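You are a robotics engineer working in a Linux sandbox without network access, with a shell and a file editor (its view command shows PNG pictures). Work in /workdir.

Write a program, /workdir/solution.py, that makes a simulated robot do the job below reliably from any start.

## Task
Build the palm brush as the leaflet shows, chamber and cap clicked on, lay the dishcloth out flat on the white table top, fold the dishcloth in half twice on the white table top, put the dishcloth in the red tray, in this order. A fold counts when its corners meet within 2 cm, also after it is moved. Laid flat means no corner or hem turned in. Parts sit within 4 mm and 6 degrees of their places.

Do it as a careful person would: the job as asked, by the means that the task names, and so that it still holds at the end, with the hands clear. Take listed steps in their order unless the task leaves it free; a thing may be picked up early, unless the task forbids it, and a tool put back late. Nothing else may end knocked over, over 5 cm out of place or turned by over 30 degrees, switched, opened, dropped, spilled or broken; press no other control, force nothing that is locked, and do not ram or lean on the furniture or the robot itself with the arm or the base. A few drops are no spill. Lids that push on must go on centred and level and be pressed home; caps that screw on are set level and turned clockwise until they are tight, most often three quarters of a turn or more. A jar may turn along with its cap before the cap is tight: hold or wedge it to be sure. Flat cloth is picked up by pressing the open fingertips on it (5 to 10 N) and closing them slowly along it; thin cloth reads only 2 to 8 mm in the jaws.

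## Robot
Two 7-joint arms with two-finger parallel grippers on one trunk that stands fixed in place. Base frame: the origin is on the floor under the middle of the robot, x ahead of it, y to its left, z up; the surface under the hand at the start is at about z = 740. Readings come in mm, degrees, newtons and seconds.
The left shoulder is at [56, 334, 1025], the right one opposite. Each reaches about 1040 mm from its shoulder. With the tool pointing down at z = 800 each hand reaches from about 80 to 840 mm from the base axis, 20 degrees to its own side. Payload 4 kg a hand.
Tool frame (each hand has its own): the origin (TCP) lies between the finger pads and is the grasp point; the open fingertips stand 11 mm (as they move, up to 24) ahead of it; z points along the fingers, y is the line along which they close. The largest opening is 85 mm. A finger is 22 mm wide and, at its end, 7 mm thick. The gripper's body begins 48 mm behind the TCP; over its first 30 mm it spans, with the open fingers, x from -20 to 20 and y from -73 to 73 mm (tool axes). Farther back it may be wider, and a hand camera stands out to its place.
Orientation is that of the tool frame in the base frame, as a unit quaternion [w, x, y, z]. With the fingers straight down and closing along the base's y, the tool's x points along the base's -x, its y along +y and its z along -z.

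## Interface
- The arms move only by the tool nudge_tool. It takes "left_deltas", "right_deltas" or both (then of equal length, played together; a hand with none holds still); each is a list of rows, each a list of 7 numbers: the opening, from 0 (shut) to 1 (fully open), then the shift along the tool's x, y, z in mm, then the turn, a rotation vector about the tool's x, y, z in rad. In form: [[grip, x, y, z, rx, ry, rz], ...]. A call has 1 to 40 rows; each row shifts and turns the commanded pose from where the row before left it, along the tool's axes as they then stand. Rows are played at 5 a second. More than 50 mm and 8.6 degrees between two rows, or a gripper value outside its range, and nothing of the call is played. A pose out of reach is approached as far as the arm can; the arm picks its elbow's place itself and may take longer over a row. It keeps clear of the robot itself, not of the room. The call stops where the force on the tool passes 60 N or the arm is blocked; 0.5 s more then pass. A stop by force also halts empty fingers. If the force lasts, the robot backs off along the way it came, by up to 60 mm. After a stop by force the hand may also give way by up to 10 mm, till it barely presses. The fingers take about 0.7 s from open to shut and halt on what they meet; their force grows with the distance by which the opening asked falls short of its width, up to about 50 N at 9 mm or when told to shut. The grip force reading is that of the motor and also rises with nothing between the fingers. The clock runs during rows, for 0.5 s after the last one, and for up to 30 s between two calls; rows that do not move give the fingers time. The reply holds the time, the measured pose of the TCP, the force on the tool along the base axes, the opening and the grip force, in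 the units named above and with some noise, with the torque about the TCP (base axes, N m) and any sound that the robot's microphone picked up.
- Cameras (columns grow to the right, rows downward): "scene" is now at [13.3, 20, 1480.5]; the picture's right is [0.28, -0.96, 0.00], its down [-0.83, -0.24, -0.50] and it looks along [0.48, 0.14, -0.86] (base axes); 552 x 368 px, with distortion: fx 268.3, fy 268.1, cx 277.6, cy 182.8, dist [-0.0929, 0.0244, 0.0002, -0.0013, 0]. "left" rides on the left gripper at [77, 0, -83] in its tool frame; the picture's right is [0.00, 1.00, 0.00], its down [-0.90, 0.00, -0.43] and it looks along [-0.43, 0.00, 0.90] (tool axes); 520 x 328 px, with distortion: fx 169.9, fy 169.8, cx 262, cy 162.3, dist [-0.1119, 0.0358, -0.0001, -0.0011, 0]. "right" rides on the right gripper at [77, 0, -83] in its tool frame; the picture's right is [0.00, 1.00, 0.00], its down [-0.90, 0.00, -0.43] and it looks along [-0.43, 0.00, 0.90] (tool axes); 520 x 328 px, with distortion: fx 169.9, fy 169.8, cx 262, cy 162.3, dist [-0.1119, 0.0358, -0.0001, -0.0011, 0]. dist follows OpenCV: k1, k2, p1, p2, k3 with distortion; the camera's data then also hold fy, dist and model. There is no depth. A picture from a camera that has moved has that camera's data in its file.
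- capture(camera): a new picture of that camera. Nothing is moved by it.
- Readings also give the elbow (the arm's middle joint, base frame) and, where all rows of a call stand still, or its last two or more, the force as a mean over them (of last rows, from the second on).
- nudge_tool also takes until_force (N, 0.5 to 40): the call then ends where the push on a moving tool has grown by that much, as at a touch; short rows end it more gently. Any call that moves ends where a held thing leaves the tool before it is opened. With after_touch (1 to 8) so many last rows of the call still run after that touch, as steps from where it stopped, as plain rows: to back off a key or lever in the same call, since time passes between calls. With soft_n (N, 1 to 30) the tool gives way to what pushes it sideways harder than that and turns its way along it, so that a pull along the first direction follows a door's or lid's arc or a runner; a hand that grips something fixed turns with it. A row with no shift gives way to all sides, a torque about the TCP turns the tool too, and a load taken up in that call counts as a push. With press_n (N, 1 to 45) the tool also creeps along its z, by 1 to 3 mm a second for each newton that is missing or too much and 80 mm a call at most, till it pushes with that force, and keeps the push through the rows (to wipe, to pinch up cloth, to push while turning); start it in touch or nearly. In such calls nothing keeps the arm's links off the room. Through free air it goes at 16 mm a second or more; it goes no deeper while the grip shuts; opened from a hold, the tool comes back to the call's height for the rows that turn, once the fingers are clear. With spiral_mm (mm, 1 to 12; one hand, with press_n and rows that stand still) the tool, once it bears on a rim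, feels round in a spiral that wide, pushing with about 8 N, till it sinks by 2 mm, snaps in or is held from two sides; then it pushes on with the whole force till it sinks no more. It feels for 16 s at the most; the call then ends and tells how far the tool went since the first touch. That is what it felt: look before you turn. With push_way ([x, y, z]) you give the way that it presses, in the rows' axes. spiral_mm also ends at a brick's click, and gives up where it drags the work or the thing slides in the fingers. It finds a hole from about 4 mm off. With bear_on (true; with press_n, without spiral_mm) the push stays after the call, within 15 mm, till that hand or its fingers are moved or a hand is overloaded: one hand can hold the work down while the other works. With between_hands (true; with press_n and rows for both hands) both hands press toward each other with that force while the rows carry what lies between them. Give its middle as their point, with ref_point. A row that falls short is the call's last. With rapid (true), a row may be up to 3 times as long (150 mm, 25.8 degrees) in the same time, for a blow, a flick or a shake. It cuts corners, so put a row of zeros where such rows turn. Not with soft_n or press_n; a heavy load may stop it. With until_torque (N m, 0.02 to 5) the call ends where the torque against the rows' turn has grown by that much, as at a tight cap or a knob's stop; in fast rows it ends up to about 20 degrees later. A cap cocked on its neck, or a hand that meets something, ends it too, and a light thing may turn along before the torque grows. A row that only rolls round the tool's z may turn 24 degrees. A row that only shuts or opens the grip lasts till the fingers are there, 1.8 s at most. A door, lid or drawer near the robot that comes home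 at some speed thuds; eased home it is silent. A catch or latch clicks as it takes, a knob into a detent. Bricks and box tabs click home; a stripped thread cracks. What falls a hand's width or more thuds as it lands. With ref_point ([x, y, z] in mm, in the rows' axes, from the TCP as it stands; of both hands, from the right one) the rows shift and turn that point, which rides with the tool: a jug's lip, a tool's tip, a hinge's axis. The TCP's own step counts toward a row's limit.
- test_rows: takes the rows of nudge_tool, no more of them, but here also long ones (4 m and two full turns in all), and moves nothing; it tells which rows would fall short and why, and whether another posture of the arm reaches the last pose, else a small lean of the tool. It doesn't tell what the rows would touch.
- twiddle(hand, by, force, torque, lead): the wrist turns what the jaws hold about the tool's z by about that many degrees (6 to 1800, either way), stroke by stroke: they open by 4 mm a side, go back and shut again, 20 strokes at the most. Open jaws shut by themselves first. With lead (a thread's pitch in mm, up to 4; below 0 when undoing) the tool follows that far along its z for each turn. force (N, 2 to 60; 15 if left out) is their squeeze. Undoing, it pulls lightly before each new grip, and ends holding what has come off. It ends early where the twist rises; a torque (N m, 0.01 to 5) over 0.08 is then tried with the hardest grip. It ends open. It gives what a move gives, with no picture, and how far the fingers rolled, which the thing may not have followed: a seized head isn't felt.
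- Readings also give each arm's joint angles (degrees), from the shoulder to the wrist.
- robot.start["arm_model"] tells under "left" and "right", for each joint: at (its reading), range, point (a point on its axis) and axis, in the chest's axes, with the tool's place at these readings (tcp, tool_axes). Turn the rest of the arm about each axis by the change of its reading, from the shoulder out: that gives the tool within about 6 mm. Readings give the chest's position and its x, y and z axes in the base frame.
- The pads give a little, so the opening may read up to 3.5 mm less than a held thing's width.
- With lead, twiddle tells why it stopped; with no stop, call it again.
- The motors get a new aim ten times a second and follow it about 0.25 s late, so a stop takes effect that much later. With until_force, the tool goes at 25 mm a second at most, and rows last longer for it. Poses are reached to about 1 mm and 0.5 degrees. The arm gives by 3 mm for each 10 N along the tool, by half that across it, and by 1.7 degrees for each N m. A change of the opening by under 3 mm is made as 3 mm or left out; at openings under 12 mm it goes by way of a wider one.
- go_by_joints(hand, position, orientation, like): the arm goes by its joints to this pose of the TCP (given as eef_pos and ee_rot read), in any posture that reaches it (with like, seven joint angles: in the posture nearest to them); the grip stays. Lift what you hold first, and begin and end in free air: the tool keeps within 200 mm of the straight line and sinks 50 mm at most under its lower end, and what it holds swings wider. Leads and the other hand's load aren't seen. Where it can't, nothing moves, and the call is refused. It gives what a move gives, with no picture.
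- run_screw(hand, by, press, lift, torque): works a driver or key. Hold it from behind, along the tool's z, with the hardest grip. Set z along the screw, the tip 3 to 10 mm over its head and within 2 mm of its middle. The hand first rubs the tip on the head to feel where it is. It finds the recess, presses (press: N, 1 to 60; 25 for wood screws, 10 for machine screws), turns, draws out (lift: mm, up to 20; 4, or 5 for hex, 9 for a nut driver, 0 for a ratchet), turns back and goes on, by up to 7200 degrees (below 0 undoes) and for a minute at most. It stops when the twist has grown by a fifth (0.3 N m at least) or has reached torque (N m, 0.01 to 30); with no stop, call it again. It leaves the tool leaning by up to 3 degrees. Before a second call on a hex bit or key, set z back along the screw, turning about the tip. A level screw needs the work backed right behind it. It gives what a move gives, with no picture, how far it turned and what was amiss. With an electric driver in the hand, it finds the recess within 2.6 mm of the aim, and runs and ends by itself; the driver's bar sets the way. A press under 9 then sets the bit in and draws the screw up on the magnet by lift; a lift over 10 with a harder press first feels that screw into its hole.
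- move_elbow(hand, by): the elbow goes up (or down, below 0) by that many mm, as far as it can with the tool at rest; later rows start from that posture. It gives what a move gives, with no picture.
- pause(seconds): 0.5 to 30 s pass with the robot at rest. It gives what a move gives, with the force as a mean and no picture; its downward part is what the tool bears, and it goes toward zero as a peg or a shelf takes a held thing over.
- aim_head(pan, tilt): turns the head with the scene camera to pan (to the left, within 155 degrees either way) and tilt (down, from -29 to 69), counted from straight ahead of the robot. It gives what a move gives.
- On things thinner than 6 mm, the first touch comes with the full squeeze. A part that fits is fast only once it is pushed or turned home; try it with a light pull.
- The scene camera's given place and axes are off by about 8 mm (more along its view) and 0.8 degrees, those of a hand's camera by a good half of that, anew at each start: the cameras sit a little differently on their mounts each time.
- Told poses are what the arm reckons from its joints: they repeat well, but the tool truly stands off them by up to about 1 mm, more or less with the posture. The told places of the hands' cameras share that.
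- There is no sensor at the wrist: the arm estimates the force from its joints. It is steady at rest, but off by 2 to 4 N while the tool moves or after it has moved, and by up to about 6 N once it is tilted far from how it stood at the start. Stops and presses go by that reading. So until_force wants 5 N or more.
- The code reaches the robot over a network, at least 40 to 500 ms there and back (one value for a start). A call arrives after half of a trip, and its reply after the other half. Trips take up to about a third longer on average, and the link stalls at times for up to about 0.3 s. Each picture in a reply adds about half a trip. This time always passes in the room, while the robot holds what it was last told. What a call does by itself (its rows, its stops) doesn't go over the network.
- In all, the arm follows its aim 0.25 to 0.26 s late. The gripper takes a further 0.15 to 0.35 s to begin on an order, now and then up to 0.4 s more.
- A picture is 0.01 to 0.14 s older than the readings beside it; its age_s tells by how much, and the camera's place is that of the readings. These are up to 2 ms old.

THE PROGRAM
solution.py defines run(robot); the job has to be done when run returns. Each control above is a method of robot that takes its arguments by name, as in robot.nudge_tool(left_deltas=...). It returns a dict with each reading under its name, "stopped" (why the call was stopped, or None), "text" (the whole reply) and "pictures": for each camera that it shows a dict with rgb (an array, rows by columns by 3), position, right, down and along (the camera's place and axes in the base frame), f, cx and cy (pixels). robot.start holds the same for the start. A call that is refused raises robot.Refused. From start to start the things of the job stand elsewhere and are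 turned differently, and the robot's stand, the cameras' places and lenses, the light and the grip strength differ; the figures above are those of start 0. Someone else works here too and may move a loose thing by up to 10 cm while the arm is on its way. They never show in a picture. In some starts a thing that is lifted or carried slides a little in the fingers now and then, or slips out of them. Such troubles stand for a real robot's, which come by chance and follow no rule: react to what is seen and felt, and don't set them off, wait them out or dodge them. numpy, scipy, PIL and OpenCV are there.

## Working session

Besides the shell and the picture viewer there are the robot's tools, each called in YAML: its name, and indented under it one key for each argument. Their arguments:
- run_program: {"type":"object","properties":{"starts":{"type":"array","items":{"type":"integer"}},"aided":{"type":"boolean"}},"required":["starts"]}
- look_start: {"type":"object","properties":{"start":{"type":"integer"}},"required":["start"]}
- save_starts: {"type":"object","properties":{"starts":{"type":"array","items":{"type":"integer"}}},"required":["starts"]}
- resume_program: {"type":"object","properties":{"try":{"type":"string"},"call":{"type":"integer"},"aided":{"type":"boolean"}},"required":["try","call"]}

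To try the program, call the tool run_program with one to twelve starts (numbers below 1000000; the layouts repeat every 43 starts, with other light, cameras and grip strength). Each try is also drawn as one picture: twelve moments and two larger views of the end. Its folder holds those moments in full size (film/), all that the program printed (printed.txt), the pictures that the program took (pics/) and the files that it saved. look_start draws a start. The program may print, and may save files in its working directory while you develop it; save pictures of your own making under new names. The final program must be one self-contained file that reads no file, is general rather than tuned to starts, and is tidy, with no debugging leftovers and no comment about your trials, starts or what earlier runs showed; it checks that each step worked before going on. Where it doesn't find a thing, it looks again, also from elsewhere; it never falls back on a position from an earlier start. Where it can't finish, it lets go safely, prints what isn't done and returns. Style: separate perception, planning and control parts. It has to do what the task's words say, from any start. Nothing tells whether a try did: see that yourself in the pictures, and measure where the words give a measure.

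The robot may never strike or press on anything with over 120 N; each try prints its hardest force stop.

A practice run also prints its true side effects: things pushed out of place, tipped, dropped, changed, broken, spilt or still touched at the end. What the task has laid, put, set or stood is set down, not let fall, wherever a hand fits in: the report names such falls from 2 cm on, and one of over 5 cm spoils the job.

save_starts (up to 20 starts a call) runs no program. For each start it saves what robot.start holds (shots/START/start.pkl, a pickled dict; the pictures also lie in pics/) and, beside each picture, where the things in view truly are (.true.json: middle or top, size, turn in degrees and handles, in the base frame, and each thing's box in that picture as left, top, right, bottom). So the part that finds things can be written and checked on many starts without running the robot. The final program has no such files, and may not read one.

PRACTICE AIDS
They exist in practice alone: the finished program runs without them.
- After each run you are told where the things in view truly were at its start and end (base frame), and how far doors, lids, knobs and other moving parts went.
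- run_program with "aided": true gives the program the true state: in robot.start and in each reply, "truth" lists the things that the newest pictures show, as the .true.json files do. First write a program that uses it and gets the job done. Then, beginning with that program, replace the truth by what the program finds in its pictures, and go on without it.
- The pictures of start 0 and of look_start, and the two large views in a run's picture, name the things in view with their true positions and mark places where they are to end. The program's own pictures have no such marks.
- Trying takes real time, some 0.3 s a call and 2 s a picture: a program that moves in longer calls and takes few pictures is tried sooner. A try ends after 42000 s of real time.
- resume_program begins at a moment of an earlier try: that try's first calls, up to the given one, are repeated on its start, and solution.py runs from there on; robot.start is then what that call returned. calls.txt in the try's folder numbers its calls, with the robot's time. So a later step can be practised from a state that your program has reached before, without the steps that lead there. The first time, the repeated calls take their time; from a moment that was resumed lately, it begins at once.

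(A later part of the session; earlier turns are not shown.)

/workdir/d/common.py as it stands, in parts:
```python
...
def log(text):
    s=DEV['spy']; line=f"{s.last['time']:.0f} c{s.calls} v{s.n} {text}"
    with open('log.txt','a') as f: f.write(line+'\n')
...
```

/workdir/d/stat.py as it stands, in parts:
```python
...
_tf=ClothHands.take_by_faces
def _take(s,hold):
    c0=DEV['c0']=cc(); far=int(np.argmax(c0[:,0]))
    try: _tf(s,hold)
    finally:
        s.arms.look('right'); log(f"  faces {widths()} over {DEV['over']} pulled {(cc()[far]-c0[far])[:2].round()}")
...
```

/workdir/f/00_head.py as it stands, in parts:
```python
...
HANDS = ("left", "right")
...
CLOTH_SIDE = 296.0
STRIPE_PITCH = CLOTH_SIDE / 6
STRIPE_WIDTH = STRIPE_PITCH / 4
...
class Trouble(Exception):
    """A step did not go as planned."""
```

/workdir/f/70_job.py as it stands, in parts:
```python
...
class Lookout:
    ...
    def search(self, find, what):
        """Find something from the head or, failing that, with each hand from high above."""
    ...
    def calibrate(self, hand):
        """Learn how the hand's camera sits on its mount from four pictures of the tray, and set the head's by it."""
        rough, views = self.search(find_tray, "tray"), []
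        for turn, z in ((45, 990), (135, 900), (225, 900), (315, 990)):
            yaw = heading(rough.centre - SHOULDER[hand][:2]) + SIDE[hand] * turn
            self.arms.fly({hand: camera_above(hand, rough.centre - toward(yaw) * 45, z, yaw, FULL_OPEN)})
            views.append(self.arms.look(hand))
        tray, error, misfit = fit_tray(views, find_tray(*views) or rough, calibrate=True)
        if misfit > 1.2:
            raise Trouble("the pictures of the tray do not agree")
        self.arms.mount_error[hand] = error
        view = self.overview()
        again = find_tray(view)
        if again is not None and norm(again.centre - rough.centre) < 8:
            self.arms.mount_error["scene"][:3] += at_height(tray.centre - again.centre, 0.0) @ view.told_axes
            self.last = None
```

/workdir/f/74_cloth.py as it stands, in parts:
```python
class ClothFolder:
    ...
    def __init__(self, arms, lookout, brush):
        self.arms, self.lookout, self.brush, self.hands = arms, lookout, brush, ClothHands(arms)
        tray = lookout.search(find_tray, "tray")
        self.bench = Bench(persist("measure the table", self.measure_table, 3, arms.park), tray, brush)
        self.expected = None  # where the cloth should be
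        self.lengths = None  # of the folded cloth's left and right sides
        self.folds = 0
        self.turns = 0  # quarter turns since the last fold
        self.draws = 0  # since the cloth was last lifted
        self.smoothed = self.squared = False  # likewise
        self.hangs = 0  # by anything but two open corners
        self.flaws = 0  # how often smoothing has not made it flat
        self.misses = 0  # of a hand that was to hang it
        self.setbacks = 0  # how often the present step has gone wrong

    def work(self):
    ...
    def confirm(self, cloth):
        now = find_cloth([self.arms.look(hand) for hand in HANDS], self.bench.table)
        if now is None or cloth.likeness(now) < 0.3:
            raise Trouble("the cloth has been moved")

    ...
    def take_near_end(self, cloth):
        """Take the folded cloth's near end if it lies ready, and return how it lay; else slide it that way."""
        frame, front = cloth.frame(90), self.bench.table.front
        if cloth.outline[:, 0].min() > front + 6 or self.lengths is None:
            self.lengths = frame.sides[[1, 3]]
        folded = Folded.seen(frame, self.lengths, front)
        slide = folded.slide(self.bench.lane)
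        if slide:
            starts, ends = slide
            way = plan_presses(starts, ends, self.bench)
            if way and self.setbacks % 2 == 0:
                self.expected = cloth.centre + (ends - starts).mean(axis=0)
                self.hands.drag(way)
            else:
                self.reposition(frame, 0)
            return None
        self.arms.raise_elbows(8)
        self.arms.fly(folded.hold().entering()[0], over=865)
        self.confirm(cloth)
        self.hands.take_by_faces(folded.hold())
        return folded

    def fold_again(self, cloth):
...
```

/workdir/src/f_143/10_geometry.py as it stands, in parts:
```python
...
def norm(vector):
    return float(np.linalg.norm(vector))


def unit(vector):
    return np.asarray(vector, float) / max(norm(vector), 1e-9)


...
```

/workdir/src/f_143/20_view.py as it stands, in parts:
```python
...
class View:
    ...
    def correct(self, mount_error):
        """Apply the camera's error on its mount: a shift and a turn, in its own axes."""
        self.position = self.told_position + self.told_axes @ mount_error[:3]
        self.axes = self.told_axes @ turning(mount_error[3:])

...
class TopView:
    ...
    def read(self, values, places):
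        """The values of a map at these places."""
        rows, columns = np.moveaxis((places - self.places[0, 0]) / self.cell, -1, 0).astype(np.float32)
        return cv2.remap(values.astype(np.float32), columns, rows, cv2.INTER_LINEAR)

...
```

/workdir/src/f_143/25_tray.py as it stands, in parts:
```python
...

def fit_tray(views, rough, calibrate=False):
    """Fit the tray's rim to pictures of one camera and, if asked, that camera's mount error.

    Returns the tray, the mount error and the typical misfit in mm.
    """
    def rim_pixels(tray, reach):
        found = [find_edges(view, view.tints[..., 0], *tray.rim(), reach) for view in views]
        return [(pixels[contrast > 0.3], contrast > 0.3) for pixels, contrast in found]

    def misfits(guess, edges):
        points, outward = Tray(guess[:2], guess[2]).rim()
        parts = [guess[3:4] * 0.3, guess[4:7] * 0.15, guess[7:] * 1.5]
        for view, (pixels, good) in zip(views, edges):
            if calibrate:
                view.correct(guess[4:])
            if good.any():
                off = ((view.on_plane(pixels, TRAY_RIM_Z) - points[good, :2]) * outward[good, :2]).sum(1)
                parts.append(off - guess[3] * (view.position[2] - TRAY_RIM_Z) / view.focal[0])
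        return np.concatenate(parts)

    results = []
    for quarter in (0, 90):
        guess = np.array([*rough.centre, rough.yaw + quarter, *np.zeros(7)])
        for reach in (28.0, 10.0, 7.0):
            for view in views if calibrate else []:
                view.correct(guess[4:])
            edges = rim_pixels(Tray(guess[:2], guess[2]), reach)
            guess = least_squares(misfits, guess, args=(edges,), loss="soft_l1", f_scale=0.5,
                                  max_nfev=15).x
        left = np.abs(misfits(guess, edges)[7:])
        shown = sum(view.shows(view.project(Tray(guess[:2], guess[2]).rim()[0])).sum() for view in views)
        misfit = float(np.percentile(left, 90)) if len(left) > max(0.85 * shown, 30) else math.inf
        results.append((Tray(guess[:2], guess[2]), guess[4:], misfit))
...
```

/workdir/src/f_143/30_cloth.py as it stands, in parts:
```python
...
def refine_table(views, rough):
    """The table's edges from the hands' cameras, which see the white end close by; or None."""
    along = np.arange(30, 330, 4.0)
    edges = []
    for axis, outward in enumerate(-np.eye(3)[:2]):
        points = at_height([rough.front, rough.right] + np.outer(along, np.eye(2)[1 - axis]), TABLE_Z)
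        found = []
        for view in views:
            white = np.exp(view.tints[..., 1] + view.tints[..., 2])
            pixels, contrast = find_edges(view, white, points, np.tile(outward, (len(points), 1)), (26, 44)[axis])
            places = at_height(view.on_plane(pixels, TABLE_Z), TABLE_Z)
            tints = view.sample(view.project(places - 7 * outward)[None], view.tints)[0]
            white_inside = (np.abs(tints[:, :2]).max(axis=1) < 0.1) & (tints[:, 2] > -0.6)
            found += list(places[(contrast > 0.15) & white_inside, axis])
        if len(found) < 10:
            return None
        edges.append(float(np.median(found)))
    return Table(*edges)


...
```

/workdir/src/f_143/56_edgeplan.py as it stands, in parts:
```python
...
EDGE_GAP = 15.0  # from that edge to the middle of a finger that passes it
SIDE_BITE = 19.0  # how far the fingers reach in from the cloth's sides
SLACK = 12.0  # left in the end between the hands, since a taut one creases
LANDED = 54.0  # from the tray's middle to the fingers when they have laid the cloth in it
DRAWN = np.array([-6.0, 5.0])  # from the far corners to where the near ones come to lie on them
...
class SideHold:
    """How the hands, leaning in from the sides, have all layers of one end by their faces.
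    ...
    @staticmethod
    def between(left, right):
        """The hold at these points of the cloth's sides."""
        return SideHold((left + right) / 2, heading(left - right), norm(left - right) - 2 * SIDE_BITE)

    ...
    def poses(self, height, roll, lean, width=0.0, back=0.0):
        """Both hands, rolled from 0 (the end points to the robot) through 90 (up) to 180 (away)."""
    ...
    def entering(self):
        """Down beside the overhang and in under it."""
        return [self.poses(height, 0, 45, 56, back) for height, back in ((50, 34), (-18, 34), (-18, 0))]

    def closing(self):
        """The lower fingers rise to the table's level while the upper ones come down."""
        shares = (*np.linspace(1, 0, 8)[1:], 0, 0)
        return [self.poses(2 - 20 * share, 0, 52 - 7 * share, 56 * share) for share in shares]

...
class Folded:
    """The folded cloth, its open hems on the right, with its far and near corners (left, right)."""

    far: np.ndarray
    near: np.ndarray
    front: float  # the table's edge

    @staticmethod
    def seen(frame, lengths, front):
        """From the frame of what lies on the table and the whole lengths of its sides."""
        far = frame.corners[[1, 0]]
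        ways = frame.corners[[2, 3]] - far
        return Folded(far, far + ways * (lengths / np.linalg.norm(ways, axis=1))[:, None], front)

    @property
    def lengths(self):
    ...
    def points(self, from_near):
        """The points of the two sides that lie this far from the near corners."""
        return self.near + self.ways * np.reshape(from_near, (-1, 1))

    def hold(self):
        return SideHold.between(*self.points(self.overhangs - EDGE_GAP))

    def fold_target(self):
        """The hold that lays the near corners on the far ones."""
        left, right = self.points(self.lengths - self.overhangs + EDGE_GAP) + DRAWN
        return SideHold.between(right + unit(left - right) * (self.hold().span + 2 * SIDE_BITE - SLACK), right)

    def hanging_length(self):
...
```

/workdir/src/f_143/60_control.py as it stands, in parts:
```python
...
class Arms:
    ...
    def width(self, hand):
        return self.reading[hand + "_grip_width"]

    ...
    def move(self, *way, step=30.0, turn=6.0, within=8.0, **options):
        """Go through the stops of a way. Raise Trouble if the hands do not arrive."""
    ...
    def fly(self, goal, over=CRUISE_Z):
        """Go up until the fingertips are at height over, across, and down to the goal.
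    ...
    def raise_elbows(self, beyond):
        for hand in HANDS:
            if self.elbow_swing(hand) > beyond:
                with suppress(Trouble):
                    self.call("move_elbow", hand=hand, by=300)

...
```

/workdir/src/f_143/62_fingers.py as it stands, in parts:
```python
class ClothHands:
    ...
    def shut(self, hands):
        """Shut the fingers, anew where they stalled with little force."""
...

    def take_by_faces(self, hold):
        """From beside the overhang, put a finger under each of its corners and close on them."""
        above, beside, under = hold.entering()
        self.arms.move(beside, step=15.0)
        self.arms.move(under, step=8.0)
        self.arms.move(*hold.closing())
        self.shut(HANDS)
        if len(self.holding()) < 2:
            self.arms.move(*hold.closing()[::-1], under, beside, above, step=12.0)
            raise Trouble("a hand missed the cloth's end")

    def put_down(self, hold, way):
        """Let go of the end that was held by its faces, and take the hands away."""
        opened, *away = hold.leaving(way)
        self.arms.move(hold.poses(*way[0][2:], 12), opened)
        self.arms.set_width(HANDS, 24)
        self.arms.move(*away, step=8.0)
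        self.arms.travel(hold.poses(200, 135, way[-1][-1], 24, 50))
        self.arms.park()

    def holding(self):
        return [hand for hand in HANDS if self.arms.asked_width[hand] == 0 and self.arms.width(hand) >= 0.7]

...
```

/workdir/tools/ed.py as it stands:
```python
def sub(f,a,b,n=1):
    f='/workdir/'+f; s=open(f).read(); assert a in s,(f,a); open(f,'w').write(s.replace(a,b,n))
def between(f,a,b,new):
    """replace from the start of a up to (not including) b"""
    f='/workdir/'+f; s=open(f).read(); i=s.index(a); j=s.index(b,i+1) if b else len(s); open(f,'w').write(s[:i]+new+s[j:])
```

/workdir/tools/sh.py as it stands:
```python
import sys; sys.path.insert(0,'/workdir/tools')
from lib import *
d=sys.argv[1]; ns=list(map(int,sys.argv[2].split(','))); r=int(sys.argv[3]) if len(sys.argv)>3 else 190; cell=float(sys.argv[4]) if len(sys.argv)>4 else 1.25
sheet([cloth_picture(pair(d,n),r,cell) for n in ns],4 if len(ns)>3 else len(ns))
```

```bash
cd /workdir && cat > /tmp/w.py <<'E'
import glob,re
rows=[]
for f in glob.glob('runs/1[2-5]?_start*/log.txt'):
    L=open(f).read().split('\n'); step=None
    for i,l in enumerate(L):
        if 'SEEN' in l: step=l.split()[-1]; seen=l
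        m=re.search(r'faces w([\d.-]+) f(\d+) w([\d.-]+) f(\d+)',l)
        if m:
            nxt=[x for x in L[i+1:] if 'SEEN' in x or 'left the tool' in x][:1]
            r='SLIP' if nxt and 'left the' in nxt[0] else (re.search(r'SPREAD (\d+)',nxt[0]) or [0,'?'])[1] if nxt else '-'
            b=(re.search(r'SPREAD (\d+)',seen) or [0,'?'])[1]
            rows.append((step,min(float(m[1]),float(m[3])),m[1],m[3],b,r,f.split('/')[1],seen.split('|')[1]))
for st in ('fold_again','put_in_tray'):
    R=sorted(r for r in rows if r[0]==st); print(st,len(R))
    for r in R[:16]: print('  ',*r[2:])
    print('  slips',[(r[2],r[3],r[6]) for r in R if r[5]=='SLIP'])
    print('  median',R[len(R)//2][1])
E
python /tmp/w.py; python tools/sh.py 150_start134 68,70,72,74 130 0.6
```

```text
fold_again 68
   1.9 1.9 ? 16 142_start119  a0.47 [144,284,146,278] [1,2,3,0] fold_again
   1.9 2.6 ? 14 142_start120  a0.47 [148,288,144,278] [6,0,1,0] fold_again
   2.6 1.9 ? ? 142_start118  a0.47 [145,281,147,280] [1,7,0,0] fold_again
   2.0 2.0 ? 9 137_start101  a0.46 [145,280,144,277] [1,7,1,0] fold_again
   2.0 2.3 ? 13 150_start136  a0.46 [145,282,144,273] [1,8,1,0] fold_again
   2.0 2.5 ? 9 137_start110  a0.46 [144,281,145,275] [0,7,1,1] fold_again
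   2.2 2.2 ? 14 129_start83  a0.46 [148,277,147,273] [0,7,1,1] fold_again
   2.2 2.2 ? 15 129_start84  a0.45 [144,275,147,273] [1,8,1,0] fold_again
   2.2 2.5 ? 6 150_start142  a0.47 [148,282,148,280] [3,9,1,1] fold_again
   2.3 2.3 ? 10 121_start73  a0.46 [148,278,147,276] [2,8,0,1] fold_again
   2.3 2.3 ? 10 127_start66  a0.45 [145,275,145,278] [3,8,1,0] fold_again
   2.3 2.3 ? 10 137_start109  a0.47 [142,281,148,278] [2,7,1,1] fold_again
   2.3 2.3 ? 11 150_start145  a0.47 [146,282,147,277] [0,7,2,1] fold_again
   2.3 2.3 ? 12 121_start71  a0.46 [147,276,146,275] [2,6,0,1] fold_again
   2.3 2.3 ? 12 137_start108  a0.46 [145,281,146,277] [2,8,1,0] fold_again
   2.3 2.3 ? 12 150_start156  a0.47 [145,279,147,280] [1,7,1,1] fold_again
  slips []
  median 2.4
put_in_tray 67
   2.7 1.1 19 SLIP 150_start134  a0.21 [146,124,157,128] [2,4,1,3] put_in_tray
   4.4 1.6 18 16 129_start87  a0.20 [142,118,156,115] [1,10,1,2] put_in_tray
   2.3 4.3 10 16 121_start73  a0.21 [151,132,145,118] [3,3,0,0] put_in_tray
   2.4 4.3 13 - 122_start63  a0.21 [147,126,145,130] [5,2,0,0] put_in_tray
   2.4 4.3 13 42 124_start63  a0.21 [148,124,143,127] [5,2,1,0] put_in_tray
   3.4 3.0 33 36 127_start74  a0.21 [146,128,147,121] [2,9,1,4] put_in_tray
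   3.1 10.9 9 25 121_start68  a0.20 [147,127,145,113] [1,2,1,0] put_in_tray
   3.1 12.9 9 22 125_start68  a0.20 [147,129,145,114] [1,2,0,0] put_in_tray
   3.1 3.6 19 15 150_start132  a0.23 [146,132,159,135] [5,1,1,1] put_in_tray
   3.9 3.1 21 - 138_start113  a0.23 [145,127,160,136] [1,6,0,2] put_in_tray
   3.2 4.1 9 32 121_start65  a0.21 [148,132,149,124] [4,3,2,0] put_in_tray
   3.2 4.3 13 36 121_start63  a0.21 [149,127,145,122] [5,3,1,1] put_in_tray
   4.0 3.2 22 18 127_start77  a0.22 [141,118,157,128] [1,1,0,1] put_in_tray
   3.3 3.6 16 29 121_start62  a0.21 [150,126,147,125] [2,3,0,0] put_in_tray
   3.5 3.8 18 20 129_start90  a0.21 [146,129,146,130] [3,8,0,0] put_in_tray
   3.5 3.8 23 27 142_start120  a0.21 [149,122,147,130] [4,4,0,2] put_in_tray
  slips [('2.7', '1.1', '150_start134')]
  median 3.9
```

View /workdir/v/a.png

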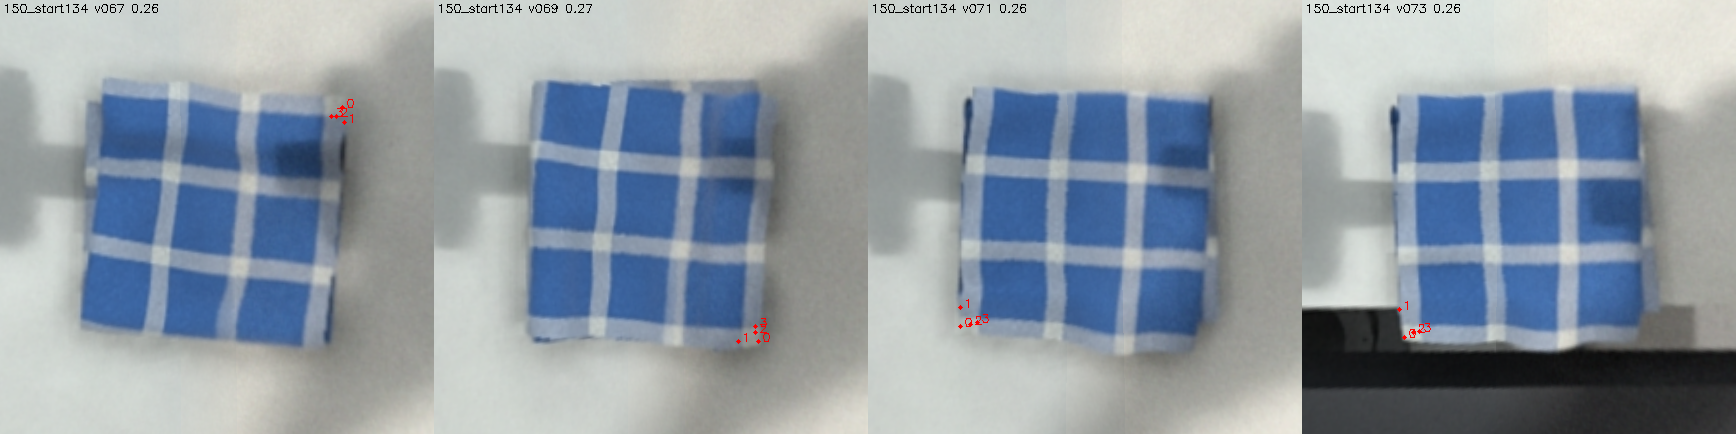

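```bash
cd /workdir && python - <<'E'
import sys; sys.path.insert(0,'tools')
from ed import *
p='f/56_edgeplan.py'
sub(p,'''SIDE_BITE = 19.0  # how far the fingers reach in from the cloth's sides
''','''SIDE_BITE = 19.0  # how far the fingers reach in from the cloth's sides
DEEP_BITE = 27.0  # where that does not get all layers
''')
sub(p,'''    def between(left, right):''','''    def between(left, right, bite):''')
sub(p,'norm(left - right) - 2 * SIDE_BITE)','norm(left - right) - 2 * bite)')
sub(p,'''    front: float  # the table's edge
''','''    front: float  # the table's edge
    bite: float = SIDE_BITE
''')
sub(p,'SideHold.between(*self.points(self.overhangs - EDGE_GAP))','SideHold.between(*self.points(self.overhangs - EDGE_GAP), self.bite)')
sub(p,'''        return SideHold.between(right + unit(left - right) * (self.hold().span + 2 * SIDE_BITE - SLACK), right)
''','''        width = self.hold().span + 2 * self.bite - SLACK
        return SideHold.between(right + unit(left - right) * width, right, self.bite)
''')
p='f/62_fingers.py'
between(p,'    def take_by_faces','    def put_down','''    def take_by_faces(self, hold, thickness):
        """From beside the overhang, put a finger under each of its corners and close on them.

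        Returns whether both hands got this thickness of cloth; if not, they let go again.
        """
        above, beside, under = hold.entering()
        self.arms.move(beside, step=15.0)
        self.arms.move(under, step=8.0)
        self.arms.move(*hold.closing())
        self.shut(HANDS)
        if min(map(self.arms.width, HANDS)) >= thickness:
            return True
        self.arms.move(*hold.closing()[::-1], under, beside, above, step=12.0)
        return False

''')
sub(p,'self.arms.width(hand) >= 0.7]','self.arms.width(hand) >= ONE_PLY]')
sub('f/00_head.py','STRIPE_PITCH =','ONE_PLY = 0.7  # the least that the jaws read on cloth\nSTRIPE_PITCH =')
p='f/74_cloth.py'
sub(p,'''        self.arms.raise_elbows(8)
        self.arms.fly(folded.hold().entering()[0], over=865)
        self.confirm(cloth)
        self.hands.take_by_faces(folded.hold())
        return folded
''','''        folded = replace(folded, bite=DEEP_BITE) if self.nibbled else folded
        self.arms.raise_elbows(8)
        self.arms.fly(folded.hold().entering()[0], over=865)
        self.confirm(cloth)
        self.nibbled = not self.hands.take_by_faces(folded.hold(), ONE_PLY * (1 if self.nibbled else 1 + self.folds))
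        if self.nibbled:
            raise Trouble("a hand got too little of the cloth's end")
        return folded
''')
sub(p,'''        self.setbacks = 0  # how often the present step has gone wrong
''','''        self.nibbled = False  # whether the last grip on its folded end was too thin
        self.setbacks = 0  # how often the present step has gone wrong
''')
p='f/25_tray.py'
sub(p,'def fit_tray(views, rough, calibrate=False):','def fit_tray(views, rough):')
sub(p,'''Fit the tray's rim to pictures of one camera and, if asked, that camera's mount error.''','''Fit the tray's rim, and with it the camera's mount error, to pictures of one camera.''')
sub(p,'''            if calibrate:
                view.correct(guess[4:])
''','''            view.correct(guess[4:])
''')
sub(p,'for view in views if calibrate else []:','for view in views:')
sub('f/70_job.py',', calibrate=True)',')')
sub('d/stat.py','def _take(s,hold):','def _take(s,hold,th):')
sub('d/stat.py','try: _tf(s,hold)','try: return _tf(s,hold,th)')
E
grep -n -B1 -A3 "def put_down" f/62_fingers.py; grep -n -A3 "def entering" f/56_edgeplan.py; cat d/v.py; cat d/tl.py d/t4.py d/full.py; cat d/cloth.py; grep -n "" runs/150_start134/calls.txt | sed -n 315,322p | cut -c1-150
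```

```text
38-
39:    def put_down(self, hold, way):
40-        """Let go of the end that was held by its faces, and take the hands away."""
41-        opened, *away = hold.leaving(way)
42-        self.arms.move(hold.poses(*way[0][2:], 12), opened)
62:    def entering(self):
63-        """Down beside the overhang and in under it."""
64-        return [self.poses(height, 0, 45, 56, back) for height, back in ((50, 34), (-18, 34), (-18, 0))]
65-
SRC='147'
_ff=find_fallen
def find_fallen(v,p,*r):
    f=_ff(v,p,*r); t=TRUTH.get(p.name,{'centre':0}); log(f"  fallen? {f and (f.middle,f.tilt,f.axis)} truth {np.array(t['centre'])} t{t.get('tilt')}"); return f
_fit=BrushBuilder.fit
def fit(s,part,below):
    if s.place is None: s.survey(part,below)
    s.lifted=part; _fit(s,part,below)
BrushBuilder.fit=fit
def experiment(B):
    B.dropped=CHAMBER; B.dish=np.array([586.,307.])
    for below,part in((HEAD,CHAMBER),(CHAMBER,CAP)): persist(f"fit the {part.name}", lambda: B.fit(part, below), 5, B.let_go); log('ok')
    B.check(); B.arms.park(); B.arms.look('scene')
def tray_state(tag,both=False):
    A=DEV['arms']
    if both: A.look('left')
    A.look('right'); t=DEV['F'].bench.tray; a=wrap(t.yaw-90,90); T=np.array([toward(a),toward(a+90)]); c=cc(); p=(c[:,:2]-t.centre)@T.T
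    log(f"  {tag} S{np.linalg.norm(c[:,None]-c,axis=-1).max():.0f} "+' '.join(f"{k}({p[k,0]:.0f},{p[k,1]:.0f},{c[k,2]-740:.0f})" for k in (0,3,2,1))+f" w{A.width('left')} {A.width('right')}")
_pd=ClothHands.put_down
def _put(s,hold,way):
    if way is IN_TRAY: tray_state('landed',True)
    _pd(s,hold,way)
ClothHands.put_down=_put
def run(robot):
    F=resumed(robot,SRC); F.folds=FOLDS; F.turns=globals().get('TURNS',0)
    if FOLDS: F.lengths=np.array([[300.,300.],[150.,148.]][FOLDS-1])
    try: experiment(F) if 'experiment' in globals() else F.finish()
    except Done: log('stopped')
    except Trouble as t: log(f'trouble {t}')
_run=run
_ph=plan_hanging
def _near(p): c=cc()[:,:2]; d=np.linalg.norm(c-p,axis=1); return f"c{d.argmin()} d{d.min():.0f}"
def plan_hanging(corners,*a):
    r=_ph(corners,*a)
    if r: log('   take '+' '.join(f"{_near(k.place)} {'shal' if k.even else 'deep'}" for k in corners)+f' way {a[0]}')
    return r
_pp=plan_presses
def plan_presses(starts,ends,b):
    r=_pp(starts,ends,b)
    if DEV['F'].folds==0: log('   draw '+' '.join(f"{_near(k)} {(e-k).astype(int)}" for k,e in zip(starts,ends))+f' {bool(r)}')
    return r
_w=ClothFolder.work
def _work(s):
    DEV['F']=s; T=[TRUTH[p.name] for p in BRUSH]
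    log('BRUSH '+str([(round(float(np.hypot(*(np.array(t['centre'][:2])-T[0]['centre'][:2]))),1),round(t['centre'][2]),round(t.get('tilt',0))) for t in T]))
    pickle.dump({'table':vars(s.bench.table),'tray':vars(s.bench.tray),'brush':np.array(T[0]['centre'][:2]),'err':s.arms.mount_error},open('bench.pkl','wb'))
    _w(s)
ClothFolder.work=_work
def run(robot):
    try: _run(Spy(robot))
    except Done: log('stopped')
def resumed(robot,src):
    """a ClothFolder for a resumed try"""
    d=pickle.load(open(f'/workdir/runs/{src}_start{startno()}/bench.pkl','rb'))
    A=Arms(Spy(robot)); A.mount_error=d['err']
    L=Lookout.__new__(Lookout); L.arms=A; L.last=None
    A.look('left'); tb=TRUTH['white table top']['top']
    L.search=lambda *a: Tray(**{k:v for k,v in d['tray'].items() if k in Tray.__dataclass_fields__})
    m=ClothFolder.measure_table; ClothFolder.measure_table=lambda s: Table(tb[0]-400.5,tb[1]-695)
    F=ClothFolder(A,L,d['brush']); del L.search; ClothFolder.measure_table=m
    F.expected=np.array(TRUTH['dishcloth']['centre'][:2]); DEV['F']=F
    return F
def cc(): return np.array(TRUTH['dishcloth']['own_corners'])
def gaps():
    c=cc(); o=np.argsort(np.linalg.norm(c-c[0],axis=1)); d=np.linalg.norm(c[:,None]-c,axis=-1)
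    if d.max()<100: return f"SPREAD {d.max():.0f} {(c[1:]-c[0])[:,:2].astype(int).tolist()}"
    if d[0,o[1]]<80: return f"gaps {(c[o[1]]-c[0]).astype(int).tolist()} {(c[o[2]]-c[o[3]]).astype(int).tolist()}"
    return f"sides {[int(norm(c[i]-c[i-1])) for i in range(4)]} z {(c[:,2]-740).astype(int).tolist()}"
def show(tag):
    t=TRUTH['dishcloth']
    log(f"{tag} open {t['lies_open']} top {t['top_z']-740:.0f} at {[int(x) for x in t['centre'][:2]]} {gaps()}")
def rel(tag):
    A=DEV['arms']; out=''
    for h in HANDS:
        p=A.pose(h); c=cc(); k=int(np.argmin(np.linalg.norm(c-p.tip,axis=1))); e=c[k]-p.tip
        out+=f" | {h[0]} "+(f"c{k} {e.round().astype(int).tolist()} " if norm(e)<60 else '')+f"w{A.width(h)} f{A.squeeze(h):.0f} l{norm(p.lean):.0f}"
    log('  '+tag+out)
def after(cls,name,fn):
    f=getattr(cls,name)
    def g(*a,**k):
        r=f(*a,**k); fn(name); return r
    setattr(cls,name,g)
_n=ClothFolder.next_step
def _next(s,cloth):
    r=_n(s,cloth); f=cloth.frame(90); t=TRUTH['dishcloth']
    log(f"SEEN {t['lies_open']} top {t['top_z']-740:.0f} {gaps()} | a{cloth.area/296**2:.2f} {f.sides.round().astype(int).tolist()} {f.cuts.round().astype(int).tolist()} {r and r.__name__}".replace(', ',','))
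    DEV['n']=DEV.get('n',0)+1
    if (r and r.__name__ in STOP) or DEV['n']>DEV.get('max',26): raise Done()
    return r
ClothFolder.next_step=_next
class Done(Exception): pass
STOP=[]
def cloth_run(robot):
    robot=Spy(robot); A=Arms(robot); L=Lookout(A)
    for h in HANDS: persist('calibrate',lambda:L.calibrate(h),3,A.park)
    F=ClothFolder(A,L,L.locate(DISH,TABLE_Z)); DEV['F']=F
    try: F.work()
    except Done: log('stopped')
    A.park()
315:315 698.0 s nudge_tool
316:316 700.0 s nudge_tool
317:317 703.3 s nudge_tool
318:318 703.6 s capture
319:319 704.2 s capture
320:320 705.6 s move_elbow
321:321 709.7 s nudge_tool
322:322 710.0 s capture
```

```bash
cd /workdir && python - <<'E'
import sys; sys.path.insert(0,'tools')
from ed import *
p='f/56_edgeplan.py'
sub(p,'''    def entering(self):
        """Down beside the overhang and in under it."""
        return [self.poses(height, 0, 45, 56, back) for height, back in ((50, 34), (-18, 34), (-18, 0))]

''','')
sub(p,'''    def fold_target(self):''','''    def entering(self):
        """Down beside the overhang and in under it."""
        clear = self.bite + 15
        return [self.hold().poses(height, 0, 45, 56, back) for height, back in ((50, clear), (-18, clear), (-18, 0))]

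    def fold_target(self):''')
p='f/62_fingers.py'
sub(p,'def take_by_faces(self, hold, thickness):','def take_by_faces(self, folded, thickness):')
sub(p,'''        above, beside, under = hold.entering()
''','''        (above, beside, under), closing = folded.entering(), folded.hold().closing()
''')
sub(p,'self.arms.move(*hold.closing())','self.arms.move(*closing)')
sub(p,'*hold.closing()[::-1]','*closing[::-1]')
p='f/74_cloth.py'
sub(p,'folded.hold().entering()[0]','folded.entering()[0]')
sub(p,'take_by_faces(folded.hold(), ','take_by_faces(folded, ')
E
cp d/v.py d/v_brush.py; printf "SRC='150'\nFOLDS=2\nTURNS=2\n" > d/v.py; ./mk cloth full stat v tl t4
```

```text
(no output)
```

resume_program:
  try: "150_start134"
  call: 317
  aided: true

```text
start 134: the program crashed; ended at 708 s after 4 calls; force stops 0; side effects: none; picture: runs/153_start134/film.png
truly, at the start (base frame, mm): drip dish middle [553.0, 116.0, 756.0], turned -100.0 degrees; drain grid middle [591.0, 211.0, 748.0], turned -179.0 degrees; bristle head middle [672.0, 175.0, 758.0], turned -65.0 degrees; soap chamber middle [582.0, 7.0, 759.0], turned 68.0 degrees; push cap middle [537.0, 334.0, 750.0], turned -26.0 degrees; dishcloth middle [536.0, -181.0, 761.0], its own corners [[492.0, -155.0, 741.0], [514.0, -250.0, 744.0], [612.0, -215.0, 741.0], [598.0, -60.0, 754.0]], 26% lying open; white table top top [610.0, 250.0, 740.0], turned 90.0 degrees; set tray top [354.0, 182.0, 744.0], turned -86.0 degrees; sandal soap middle [455.0, 415.0, 749.0], turned -81.0 degrees; red tray middle [354.0, 182.0, 754.0], turned -86.0 degrees; rose soap middle [370.0, 415.0, 749.0], turned -95.0 degrees; sampler box right side middle [422.0, 514.0, 741.0], turned to -0.0 degrees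 (shut 90.0, open 0.0); sampler box right back ear middle [511.0, 514.0, 741.0], turned to 0.0 degrees (shut 90.0, open 0.0); sampler box right front ear middle [332.0, 514.0, 741.0], turned to -0.0 degrees (shut 90.0, open 0.0); sampler box right lid wing middle [598.0, 525.0, 741.0], turned to 0.0 degrees (shut 90.0, open 0.0); brush leaflet middle [827.0, 183.0, 873.0], turned -91.0 degrees
truly, at the end (base frame, mm): drip dish middle [553.0, 116.0, 756.0], turned -100.0 degrees; bristle head middle [553.0, 116.0, 782.0], turned 31.0 degrees; soap chamber middle [553.0, 116.0, 812.0], turned 77.0 degrees; push cap middle [553.0, 116.0, 835.0], turned -49.0 degrees; dishcloth middle [265.0, -282.0, 745.0], its own corners [[194.0, -214.0, 742.0], [209.0, -212.0, 747.0], [195.0, -220.0, 743.0], [196.0, -223.0, 741.0]], 26% lying open; white table top top [610.0, 250.0, 740.0], turned 90.0 degrees; set tray top [354.0, 182.0, 744.0], turned -86.0 degrees; red tray middle [354.0, 182.0, 754.0], turned -86.0 degrees; sweeper cover middle [580.0, -580.0, 757.0], turned -90.0 degrees
truly, parts that move: sampler box right side turns from 90 (shut) to 0 (open) degrees: -0 at the start, -0 to -0 on the way, -0 at the end; sampler box right back ear turns from 90 (shut) to 0 (open) degrees: 0 at the start, 0 to 0 on the way, 0 at the end; sampler box right front ear turns from 90 (shut) to 0 (open) degrees: -0 at the start, -0 to -0 on the way, -0 at the end; sampler box right lid wing turns from 90 (shut) to 0 (open) degrees: 0 at the start, 0 to 0 on the way, 0 at the end; sampler box front wall turns from 90 (shut) to 0 (open) degrees: -0 at the start, -0 to -0 on the way, -0 at the end; sampler box wall top turns from 90 (shut) to 0 (open) degrees: -0 at the start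, -0 to -0 on the way, -0 at the end; sampler box inner wall turns from 90 (shut) to 0 (open) degrees: -0 at the start, -0 to -0 on the way, -0 at the end; sampler box back wall turns from 90 (shut) to 0 (open) degrees: -0 at the start, -0 to -0 on the way, -0 at the end
Traceback (most recent call last):
  File "solution.py", line 2626, in run
    try: experiment(F) if 'experiment' in globals() else F.finish()
                                                         ~~~~~~~~^^
  File "solution.py", line 2141, in finish
    if persist("go on with the dishcloth", self.advance, 5, self.recover):
       ~~~~~~~^^^^^^^^^^^^^^^^^^^^^^^^^^^^^^^^^^^^^^^^^^^^^^^^^^^^^^^^^^^
  File "solution.py", line 1788, in persist
    return step()
  File "solution.py", line 2150, in advance
    step(cloth)
    ~~~~^^^^^^^
  File "solution.py", line 2368, in put_in_tray
    folded, arms = self.take_near_end(cloth), self.arms
                   ~~~~~~~~~~~~~~~~~~^^^^^^^
  File "solution.py", line 2324, in take_near_end
    slide = folded.slide(self.bench.lane)
                         ^^^^^^^^^^^^^^^
  File "solution.py", line 926, in lane
    return float(max(np.arange(self.table.right + 110, -170, 10), key=merit))
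                 ~~~^^^^^^^^^^^^^^^^^^^^^^^^^^^^^^^^^^^^^^^^^^^^^^^^^^^^^^^^
  File "solution.py", line 923, in merit
    gap = min(map(self.clearance, hold.entering() + hold.flipping(target) + target.leaving(ON_TABLE)))
                                  ^^^^^^^^^^^^^
AttributeError: 'SideHold' object has no attribute 'entering'
```

```bash
cd /workdir && grep -n -B14 -A6 "entering" f/54_clothplan.py
```

```text
10-                                  columns_of(brush, HEAD.diameter / 2, BRUSH_TOP_Z)])
11-        self._nearest = cKDTree(self.columns[:, :2])
12-
13-    @cached_property
14-    def middle(self):
15-        """The middle of the place where the cloth is spread."""
16-        return plan_lay(WIDE_HOLD, SPREADING, self).centre
17-
18-    @cached_property
19-    def lane(self):
20-        """The y at which there is most room to fold the cloth from the front edge."""
21-        def merit(y):
22-            hold = SideHold(np.array([self.table.front - EDGE_GAP, y]), 90.0, CLOTH_SIDE / 2 - 2 * SIDE_BITE)
23-            target = hold.ahead(CLOTH_SIDE - 22)
24:            gap = min(map(self.clearance, hold.entering() + hold.flipping(target) + target.leaving(ON_TABLE)))
25:            strain = max(abs(pose.lean[0]) for stop in hold.entering() for pose in stop.values())
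26-            return min(gap, 25) - 10 * strain - 0.03 * abs(y - FIRST_FOLD.home[1])
27-        return float(max(np.arange(self.table.right + 110, -170, 10), key=merit))
28-
29-    def room(self, points):
30-        """The least distance from any of these points to an edge of the free table."""
31-        x, y = points.T
```

```bash
cd /workdir && python - <<'E'
import sys; sys.path.insert(0,'tools')
from ed import *
p='f/56_edgeplan.py'
sub(p,'''    def closing(self):''','''    def entering(self, bite=SIDE_BITE):
        """Down beside the overhang and in under it."""
        return [self.poses(height, 0, 45, 56, back) for height, back in ((50, bite + 15), (-18, bite + 15), (-18, 0))]

    def closing(self):''')
sub(p,'''        """Down beside the overhang and in under it."""
        clear = self.bite + 15
        return [self.hold().poses(height, 0, 45, 56, back) for height, back in ((50, clear), (-18, clear), (-18, 0))]
''','''        return self.hold().entering(self.bite)
''')
E
./mk cloth full stat v tl t4
```

```text
(no output)
```

resume_program:
  try: "150_start134"
  call: 317
  aided: true

```text
start 134: the program ran to its end; ended at 1502 s after 318 calls; force stops 0; side effects: none; picture: runs/154_start134/film.png
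truly, at the start (base frame, mm): drip dish middle [553.0, 116.0, 756.0], turned -100.0 degrees; drain grid middle [591.0, 211.0, 748.0], turned -179.0 degrees; bristle head middle [672.0, 175.0, 758.0], turned -65.0 degrees; soap chamber middle [582.0, 7.0, 759.0], turned 68.0 degrees; push cap middle [537.0, 334.0, 750.0], turned -26.0 degrees; dishcloth middle [536.0, -181.0, 761.0], its own corners [[492.0, -155.0, 741.0], [514.0, -250.0, 744.0], [612.0, -215.0, 741.0], [598.0, -60.0, 754.0]], 26% lying open; white table top top [610.0, 250.0, 740.0], turned 90.0 degrees; set tray top [354.0, 182.0, 744.0], turned -86.0 degrees; sandal soap middle [455.0, 415.0, 749.0], turned -81.0 degrees; red tray middle [354.0, 182.0, 754.0], turned -86.0 degrees; rose soap middle [370.0, 415.0, 749.0], turned -95.0 degrees; sampler box right side middle [422.0, 514.0, 741.0], turned to -0.0 degrees (shut 90.0, open 0.0); sampler box right back ear middle [511.0, 514.0, 741.0], turned to 0.0 degrees (shut 90.0, open 0.0); sampler box right front ear middle [332.0, 514.0, 741.0], turned to -0.0 degrees (shut 90.0, open 0.0); sampler box right lid wing middle [598.0, 525.0, 741.0], turned to 0.0 degrees (shut 90.0, open 0.0); brush leaflet middle [827.0, 183.0, 873.0], turned -91.0 degrees
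truly, at the end (base frame, mm): drip dish middle [553.0, 116.0, 756.0], turned -100.0 degrees; bristle head middle [553.0, 116.0, 782.0], turned 31.0 degrees; soap chamber middle [553.0, 116.0, 812.0], turned 77.0 degrees; push cap middle [553.0, 116.0, 835.0], turned -49.0 degrees; dishcloth middle [470.0, -218.0, 744.0], its own corners [[569.0, -40.0, 741.0], [449.0, -139.0, 746.0], [356.0, -379.0, 753.0], [559.0, -288.0, 745.0]], 78% lying open; white table top top [610.0, 250.0, 740.0], turned 90.0 degrees; set tray top [354.0, 182.0, 744.0], turned -86.0 degrees; sweeper cover middle [580.0, -580.0, 757.0], turned -90.0 degrees; red tray middle [354.0, 182.0, 754.0], turned -86.0 degrees; dust pan middle [705.0, -580.0, 756.0], turned -90.0 degrees; dust pan middle [775.0, -580.0, 756.0], turned -90.0 degrees; brush leaflet middle [827.0, 183.0, 873.0], turned -91.0 degrees
truly, parts that move: sampler box right side turns from 90 (shut) to 0 (open) degrees: -0 at the start, -0 to -0 on the way, -0 at the end; sampler box right back ear turns from 90 (shut) to 0 (open) degrees: 0 at the start, 0 to 0 on the way, 0 at the end; sampler box right front ear turns from 90 (shut) to 0 (open) degrees: -0 at the start, -0 to -0 on the way, -0 at the end; sampler box right lid wing turns from 90 (shut) to 0 (open) degrees: 0 at the start, 0 to 0 on the way, 0 at the end; sampler box inner wall turns from 90 (shut) to 0 (open) degrees: -0 at the start, -0 to -0 on the way, -0 at the end; sampler box front wall turns from 90 (shut) to 0 (open) degrees: -0 at the start, -0 to -0 on the way, -0 at the end; sampler box back wall turns from 90 (shut) to 0 (open) degrees: -0 at the start, -0 to -0 on the way, -0 at the end; sampler box lid turns from 90 (shut) to 0 (open) degrees: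 -0 at the start, -0 to -0 on the way, -0 at the end
```

```bash
cd /workdir && cut -c1-200 runs/154_start134/log.txt
```

```text
706 c4 v3 SEEN 0.26 top 18 SPREAD 18 c3(0,0,z1) c0(-2,9,z2) c2(-1,3,z3) c1(13,11,z7) | a0.22 [148,125,157,128] [3,3,0,3] put_in_tray
709 c5 v3   by joints m l [57,36,-15,86,10,59,15]>[57,36,-15,86,10,59,15]
722 c13 v6   faces w3.0 f30 w2.3 f31 like 0.74 over [24. 19.] pulled [ 1. -1.]
733 c17 v8   tray n2 err [4. 2.] -0
742 c20 v10   landed S29 0(51,70,48) 3(54,57,37) 2(49,62,40) 1(31,73,28) w2.7 1.5
759 c26 v10   by joints m l [-78,28,-60,86,24,80,47]>[-53,18,-18,87,5,76,64]
764 c29 v12 SEEN 0.26 top 55 SPREAD 30 c1(0,0,z7) c2(21,-6,z7) c0(29,7,z9) c3(22,-12,z10) | a0.25 [141,125,146,162] [7,0,2,4] fetch
764 c31 v14   tray n2 err [0. 1.] 0
821 c48 v14   by joints m l [28,50,-34,66,27,72,30]>[35,47,-18,66,14,69,38]
821 c50 v16 SEEN 0.31 top 36 gaps [-40,-33,-15] [13,46,0] | a0.30 [145,149,85,197] [15,1,1,1] spread
821 c50 v16    draw c2 d24 [84 83] c3 d85 [ 25 -60] True
836 c57 v18 SEEN 0.38 top 32 gaps [-24,-51,0] [-26,69,0] | a0.37 [149,149,145,261] [13,2,3,13] spread
836 c57 v18    draw c0 d21 [-116   94] c1 d105 [-25 -66] True
850 c64 v20 SEEN 0.4 top 38 gaps [10,-68,0] [-38,81,-2] | a0.39 [149,178,161,272] [14,2,1,25] spread
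850 c64 v20    take c0 d11 shal c3 d85 shal way -1
880 c71 v20   held w1.9 f38 w3.4 f38 like 0.00
908 c86 v24 SEEN 0.81 top 27 sides [221,238,234,208] z [4,1,1,1] | a0.81 [248,270,281,235] [1,10,16,3] spread
908 c86 v24    draw c0 d19 [19 16] c3 d65 [-34 -65] True
922 c93 v26 SEEN 0.83 top 30 sides [222,249,235,201] z [1,1,1,2] | a0.83 [236,288,284,244] [4,14,20,6] spread
922 c93 v26    draw c0 d10 [-26  63] c3 d60 [-17  -6] True
937 c100 v28 SEEN 0.84 top 29 sides [225,248,235,200] z [1,1,1,3] | a0.84 [238,285,291,245] [3,12,17,12] spread
937 c100 v28    take c0 d4 shal c3 d77 deep way -1
937 c100 v28    take c0 d4 shal c3 d56 deep way -1
970 c109 v28   held w1.9 f39 w1.9 f38 like 0.00
995 c122 v32 SEEN 0.83 top 21 sides [197,246,233,234] z [1,1,1,8] | a0.83 [232,276,278,241] [0,7,16,11] spread
995 c122 v32    draw c1 d38 [-25 106] c2 d9 [-74  58] True
1012 c129 v34 SEEN 0.87 top 18 sides [195,252,247,250] z [1,1,1,2] | a0.87 [241,289,293,250] [2,6,22,12] spread
1012 c129 v34    draw c0 d16 [ 17 -17] c3 d61 [ 20 -92] True
1027 c136 v36 SEEN 0.88 top 17 sides [194,246,242,249] z [1,1,1,1] | a0.87 [238,279,285,262] [2,8,20,8] spread
1027 c136 v36    take c0 d7 shal c3 d65 deep way -1
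1027 c136 v36    take c1 d46 deep c2 d4 shal way 1
1027 c136 v36    take c1 d59 deep c2 d4 shal way 1
1053 c143 v36   held w1.9 f38 w1.5 f39 like 0.00
1080 c157 v38 SEEN 0.85 top 18 sides [229,231,219,225] z [5,1,7,9] | a0.84 [257,247,244,260] [10,9,1,5] spread
1080 c157 v38    draw c0 d8 [ 62 -35] c3 d61 [  25 -112] True
1096 c164 v40 SEEN 0.9 top 14 sides [242,245,239,223] z [1,1,6,6] | a0.90 [272,272,264,271] [16,9,14,5] spread
1096 c164 v40    draw c0 d20 [-2 73] c3 d65 [13 -4] True
1109 c171 v42 SEEN 0.9 top 13 sides [231,242,245,227] z [1,1,6,5] | a0.90 [264,273,265,276] [17,10,14,4] spread
1109 c171 v42    take c0 d6 shal c3 d76 deep way -1
1140 c178 v42   held w2.3 f35 w2.3 f39 like 0.00
1169 c188 v44 SEEN 0.72 top 35 sides [221,231,136,197] z [1,1,2,6] | a0.73 [261,251,186,219] [18,10,10,2] spread
1169 c188 v44    draw c0 d3 [-18  44] c3 d65 [  0 -28] True
1183 c195 v46 SEEN 0.74 top 36 sides [235,244,138,205] z [1,1,2,9] | a0.75 [274,263,185,230] [24,11,8,4] spread
1183 c195 v46    draw c0 d11 [-28  66] c3 d62 [ 0 -6] True
1197 c202 v48 SEEN 0.73 top 35 sides [220,237,142,207] z [1,1,2,9] | a0.74 [263,247,192,233] [26,8,7,6] spread
1197 c202 v48    take c0 d6 shal c3 d54 deep way -1
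1197 c202 v48    take c0 d6 shal c3 d73 deep way -1
1235 c211 v48   held w1.9 f38 w1.9 f39 like 0.00
1263 c221 v50 SEEN 0.73 top 32 sides [217,247,167,201] z [1,1,1,11] | a0.72 [234,269,223,259] [17,11,11,7] spread
1263 c221 v50    draw c0 d19 [-31  59] c3 d61 [-20 -19] True
1278 c228 v52 SEEN 0.72 top 29 sides [236,243,160,190] z [1,1,1,11] | a0.71 [237,260,219,242] [9,10,9,4] spread
1278 c228 v52    draw c0 d20 [ 2 -2] c3 d31 [ 38 -23] True
1291 c235 v54 SEEN 0.86 top 22 sides [248,246,237,215] z [1,1,3,9] | a0.87 [255,272,262,262] [11,7,13,2] spread
1291 c235 v54    take c0 d12 shal c3 d43 deep way -1
1291 c235 v54    take c0 d12 shal c3 d74 deep way -1
1291 c235 v54    take c1 d59 deep c2 d4 deep way 1
1318 c242 v54   held w2.7 f35 w2.3 f34 like 0.00
1344 c252 v56 SEEN 0.86 top 21 sides [247,234,246,228] z [1,3,6,5] | a0.86 [275,261,253,274] [13,12,3,9] spread
1344 c252 v56    draw c0 d19 [ 56 -19] c3 d64 [ 25 -91] True
1359 c259 v58 SEEN 0.91 top 13 sides [245,271,250,224] z [1,1,5,3] | a0.91 [278,275,277,270] [20,11,16,4] spread
1359 c259 v58    draw c0 d20 [-18  73] c3 d64 [ 2 -2] True
1372 c266 v60 SEEN 0.9 top 15 sides [251,263,242,223] z [1,1,4,5] | a0.90 [278,270,271,261] [11,8,11,5] spread
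1372 c266 v60    take c1 d25 deep c2 d6 shal way 1
1395 c273 v60   held w2.3 f39 w1.9 f39 like 0.00
1418 c283 v62 SEEN 0.87 top 24 sides [246,213,256,232] z [1,2,10,4] | a0.88 [273,256,258,270] [11,8,0,4] spread
1418 c283 v62    draw c1 d33 [-55  -1] c2 d10 [-25   3] True
1432 c290 v64 SEEN 0.91 top 21 sides [248,233,254,234] z [1,2,5,4] | a0.91 [280,266,264,277] [16,9,0,7] spread
1432 c290 v64    draw c1 d30 [-25  16] c2 d14 [-44   6] True
1447 c297 v66 SEEN 0.91 top 20 sides [246,236,260,236] z [1,3,5,4] | a0.92 [277,265,284,274] [14,9,5,4] spread
1447 c297 v66    take c0 d8 shal c3 d73 deep way -1
1447 c297 v66    take c1 d44 deep c2 d4 shal way 1
1471 c304 v66   held w1.5 f39 w1.5 f39 like 0.00
1501 c316 v66   by joints m r [-31,32,-39,101,25,55,72]>[-19,28,-21,102,12,52,83]
1501 c318 v68 SEEN 0.78 top 16 sides [248,155,257,222] z [1,6,13,5] | a0.78 [279,224,215,249] [13,7,2,3] spread
1501 c318 v68 stopped
```

```bash
cd /workdir && sed -n 1,38p runs/150_start134/log.txt | grep -v "by joints" | cut -c1-170; python tools/sh.py 154_start134 12,24,28,36,42,54,60,66 190 0.9
```

```text
85 c43 v16 The drain grid is in place.
121 c63 v20 The bristle head is in place.
163 c86 v23   ! ['heard: snap']
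164 c87 v23   push calls 4 snap 1
167 c90 v24 The soap chamber is in place.
207 c113 v27   ! ['heard: snap']
209 c114 v27   push calls 4 snap 1
212 c117 v28 The push cap is in place.
228 c127 v29 check the brush: the brush stood 2.0 mm off the middle
240 c134 v33   table err 0.3 -4.2
240 c134 v33 BRUSH [(0.0, 756, 0), (0.0, 756, 0), (0.0, 782, 0), (0.0, 812, 0), (0.0, 835, 0)]
268 c145 v36 SEEN 0.26 top 51 sides [150,100,94,150] z [1,4,1,16] | a0.27 [117,148,118,124] [1,5,1,1] spread
268 c145 v36    draw c3 d11 [25 12] c2 d18 [ 33 -97] True
283 c152 v38 SEEN 0.47 top 53 sides [175,107,116,234] z [1,4,1,1] | a0.46 [181,257,180,143] [1,11,19,1] spread
283 c152 v38    draw c3 d8 [-191   24] c0 d42 [ -25 -114] True
299 c159 v40 SEEN 0.5 top 52 sides [190,98,123,247] z [1,3,1,1] | a0.49 [145,194,235,177] [1,2,7,17] spread
299 c159 v40    take c3 d6 deep c0 d34 deep way 1
325 c166 v40   held w2.3 f39 w2.3 f38 like 0.00
353 c177 v42 SEEN 0.73 top 33 sides [232,195,182,227] z [6,2,1,1] | a0.72 [203,267,260,233] [13,12,8,14] spread
353 c177 v42    draw c2 d29 [25 50] c1 d10 [ 28 -24] True
368 c184 v44 SEEN 0.88 top 26 sides [269,231,270,230] z [1,1,1,1] | a0.89 [286,265,283,259] [2,6,10,12] spread
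368 c184 v44    draw c2 d22 [26  6] c1 d14 [25  2] True
381 c191 v46 SEEN 0.91 top 18 sides [275,269,278,232] z [1,1,1,1] | a0.92 [290,259,286,284] [1,1,9,5] spread
381 c191 v46    take c3 d1 deep c0 d9 deep way 1
381 c191 v46    take c2 d33 deep c1 d3 deep way -1
403 c198 v46   held w2.3 f35 w2.3 f39 like 0.00
426 c208 v48 SEEN 0.93 top 18 sides [279,293,283,222] z [1,5,1,1] | a0.93 [270,257,292,301] [3,1,8,12] spread
426 c208 v48    take c3 d1 deep c0 d5 shal way 1
449 c215 v48   held w2.3 f39 w1.9 f35 like 0.00
475 c227 v50 SEEN 0.97 top 13 sides [286,287,289,282] z [1,6,7,1] | a0.97 [291,289,291,292] [2,3,5,12] smooth
504 c240 v52 SEEN 0.99 top 6 sides [297,296,289,295] z [1,5,3,5] | a0.99 [291,295,299,296] [0,2,1,9] square
504 c240 v52   diag seen -4 true 5
506 c243 v54 SEEN 0.99 top 6 sides [297,296,289,295] z [1,5,3,5] | a0.99 [292,294,297,297] [0,3,0,9] fold_once
533 c250 v56   held w2.3 f39 w2.3 f39 like 0.98
556 c259 v58 SEEN 0.51 top 13 gaps [3,-1,3] [0,-3,3] | a0.49 [143,305,144,300] [4,2,10,1] fold_again
```

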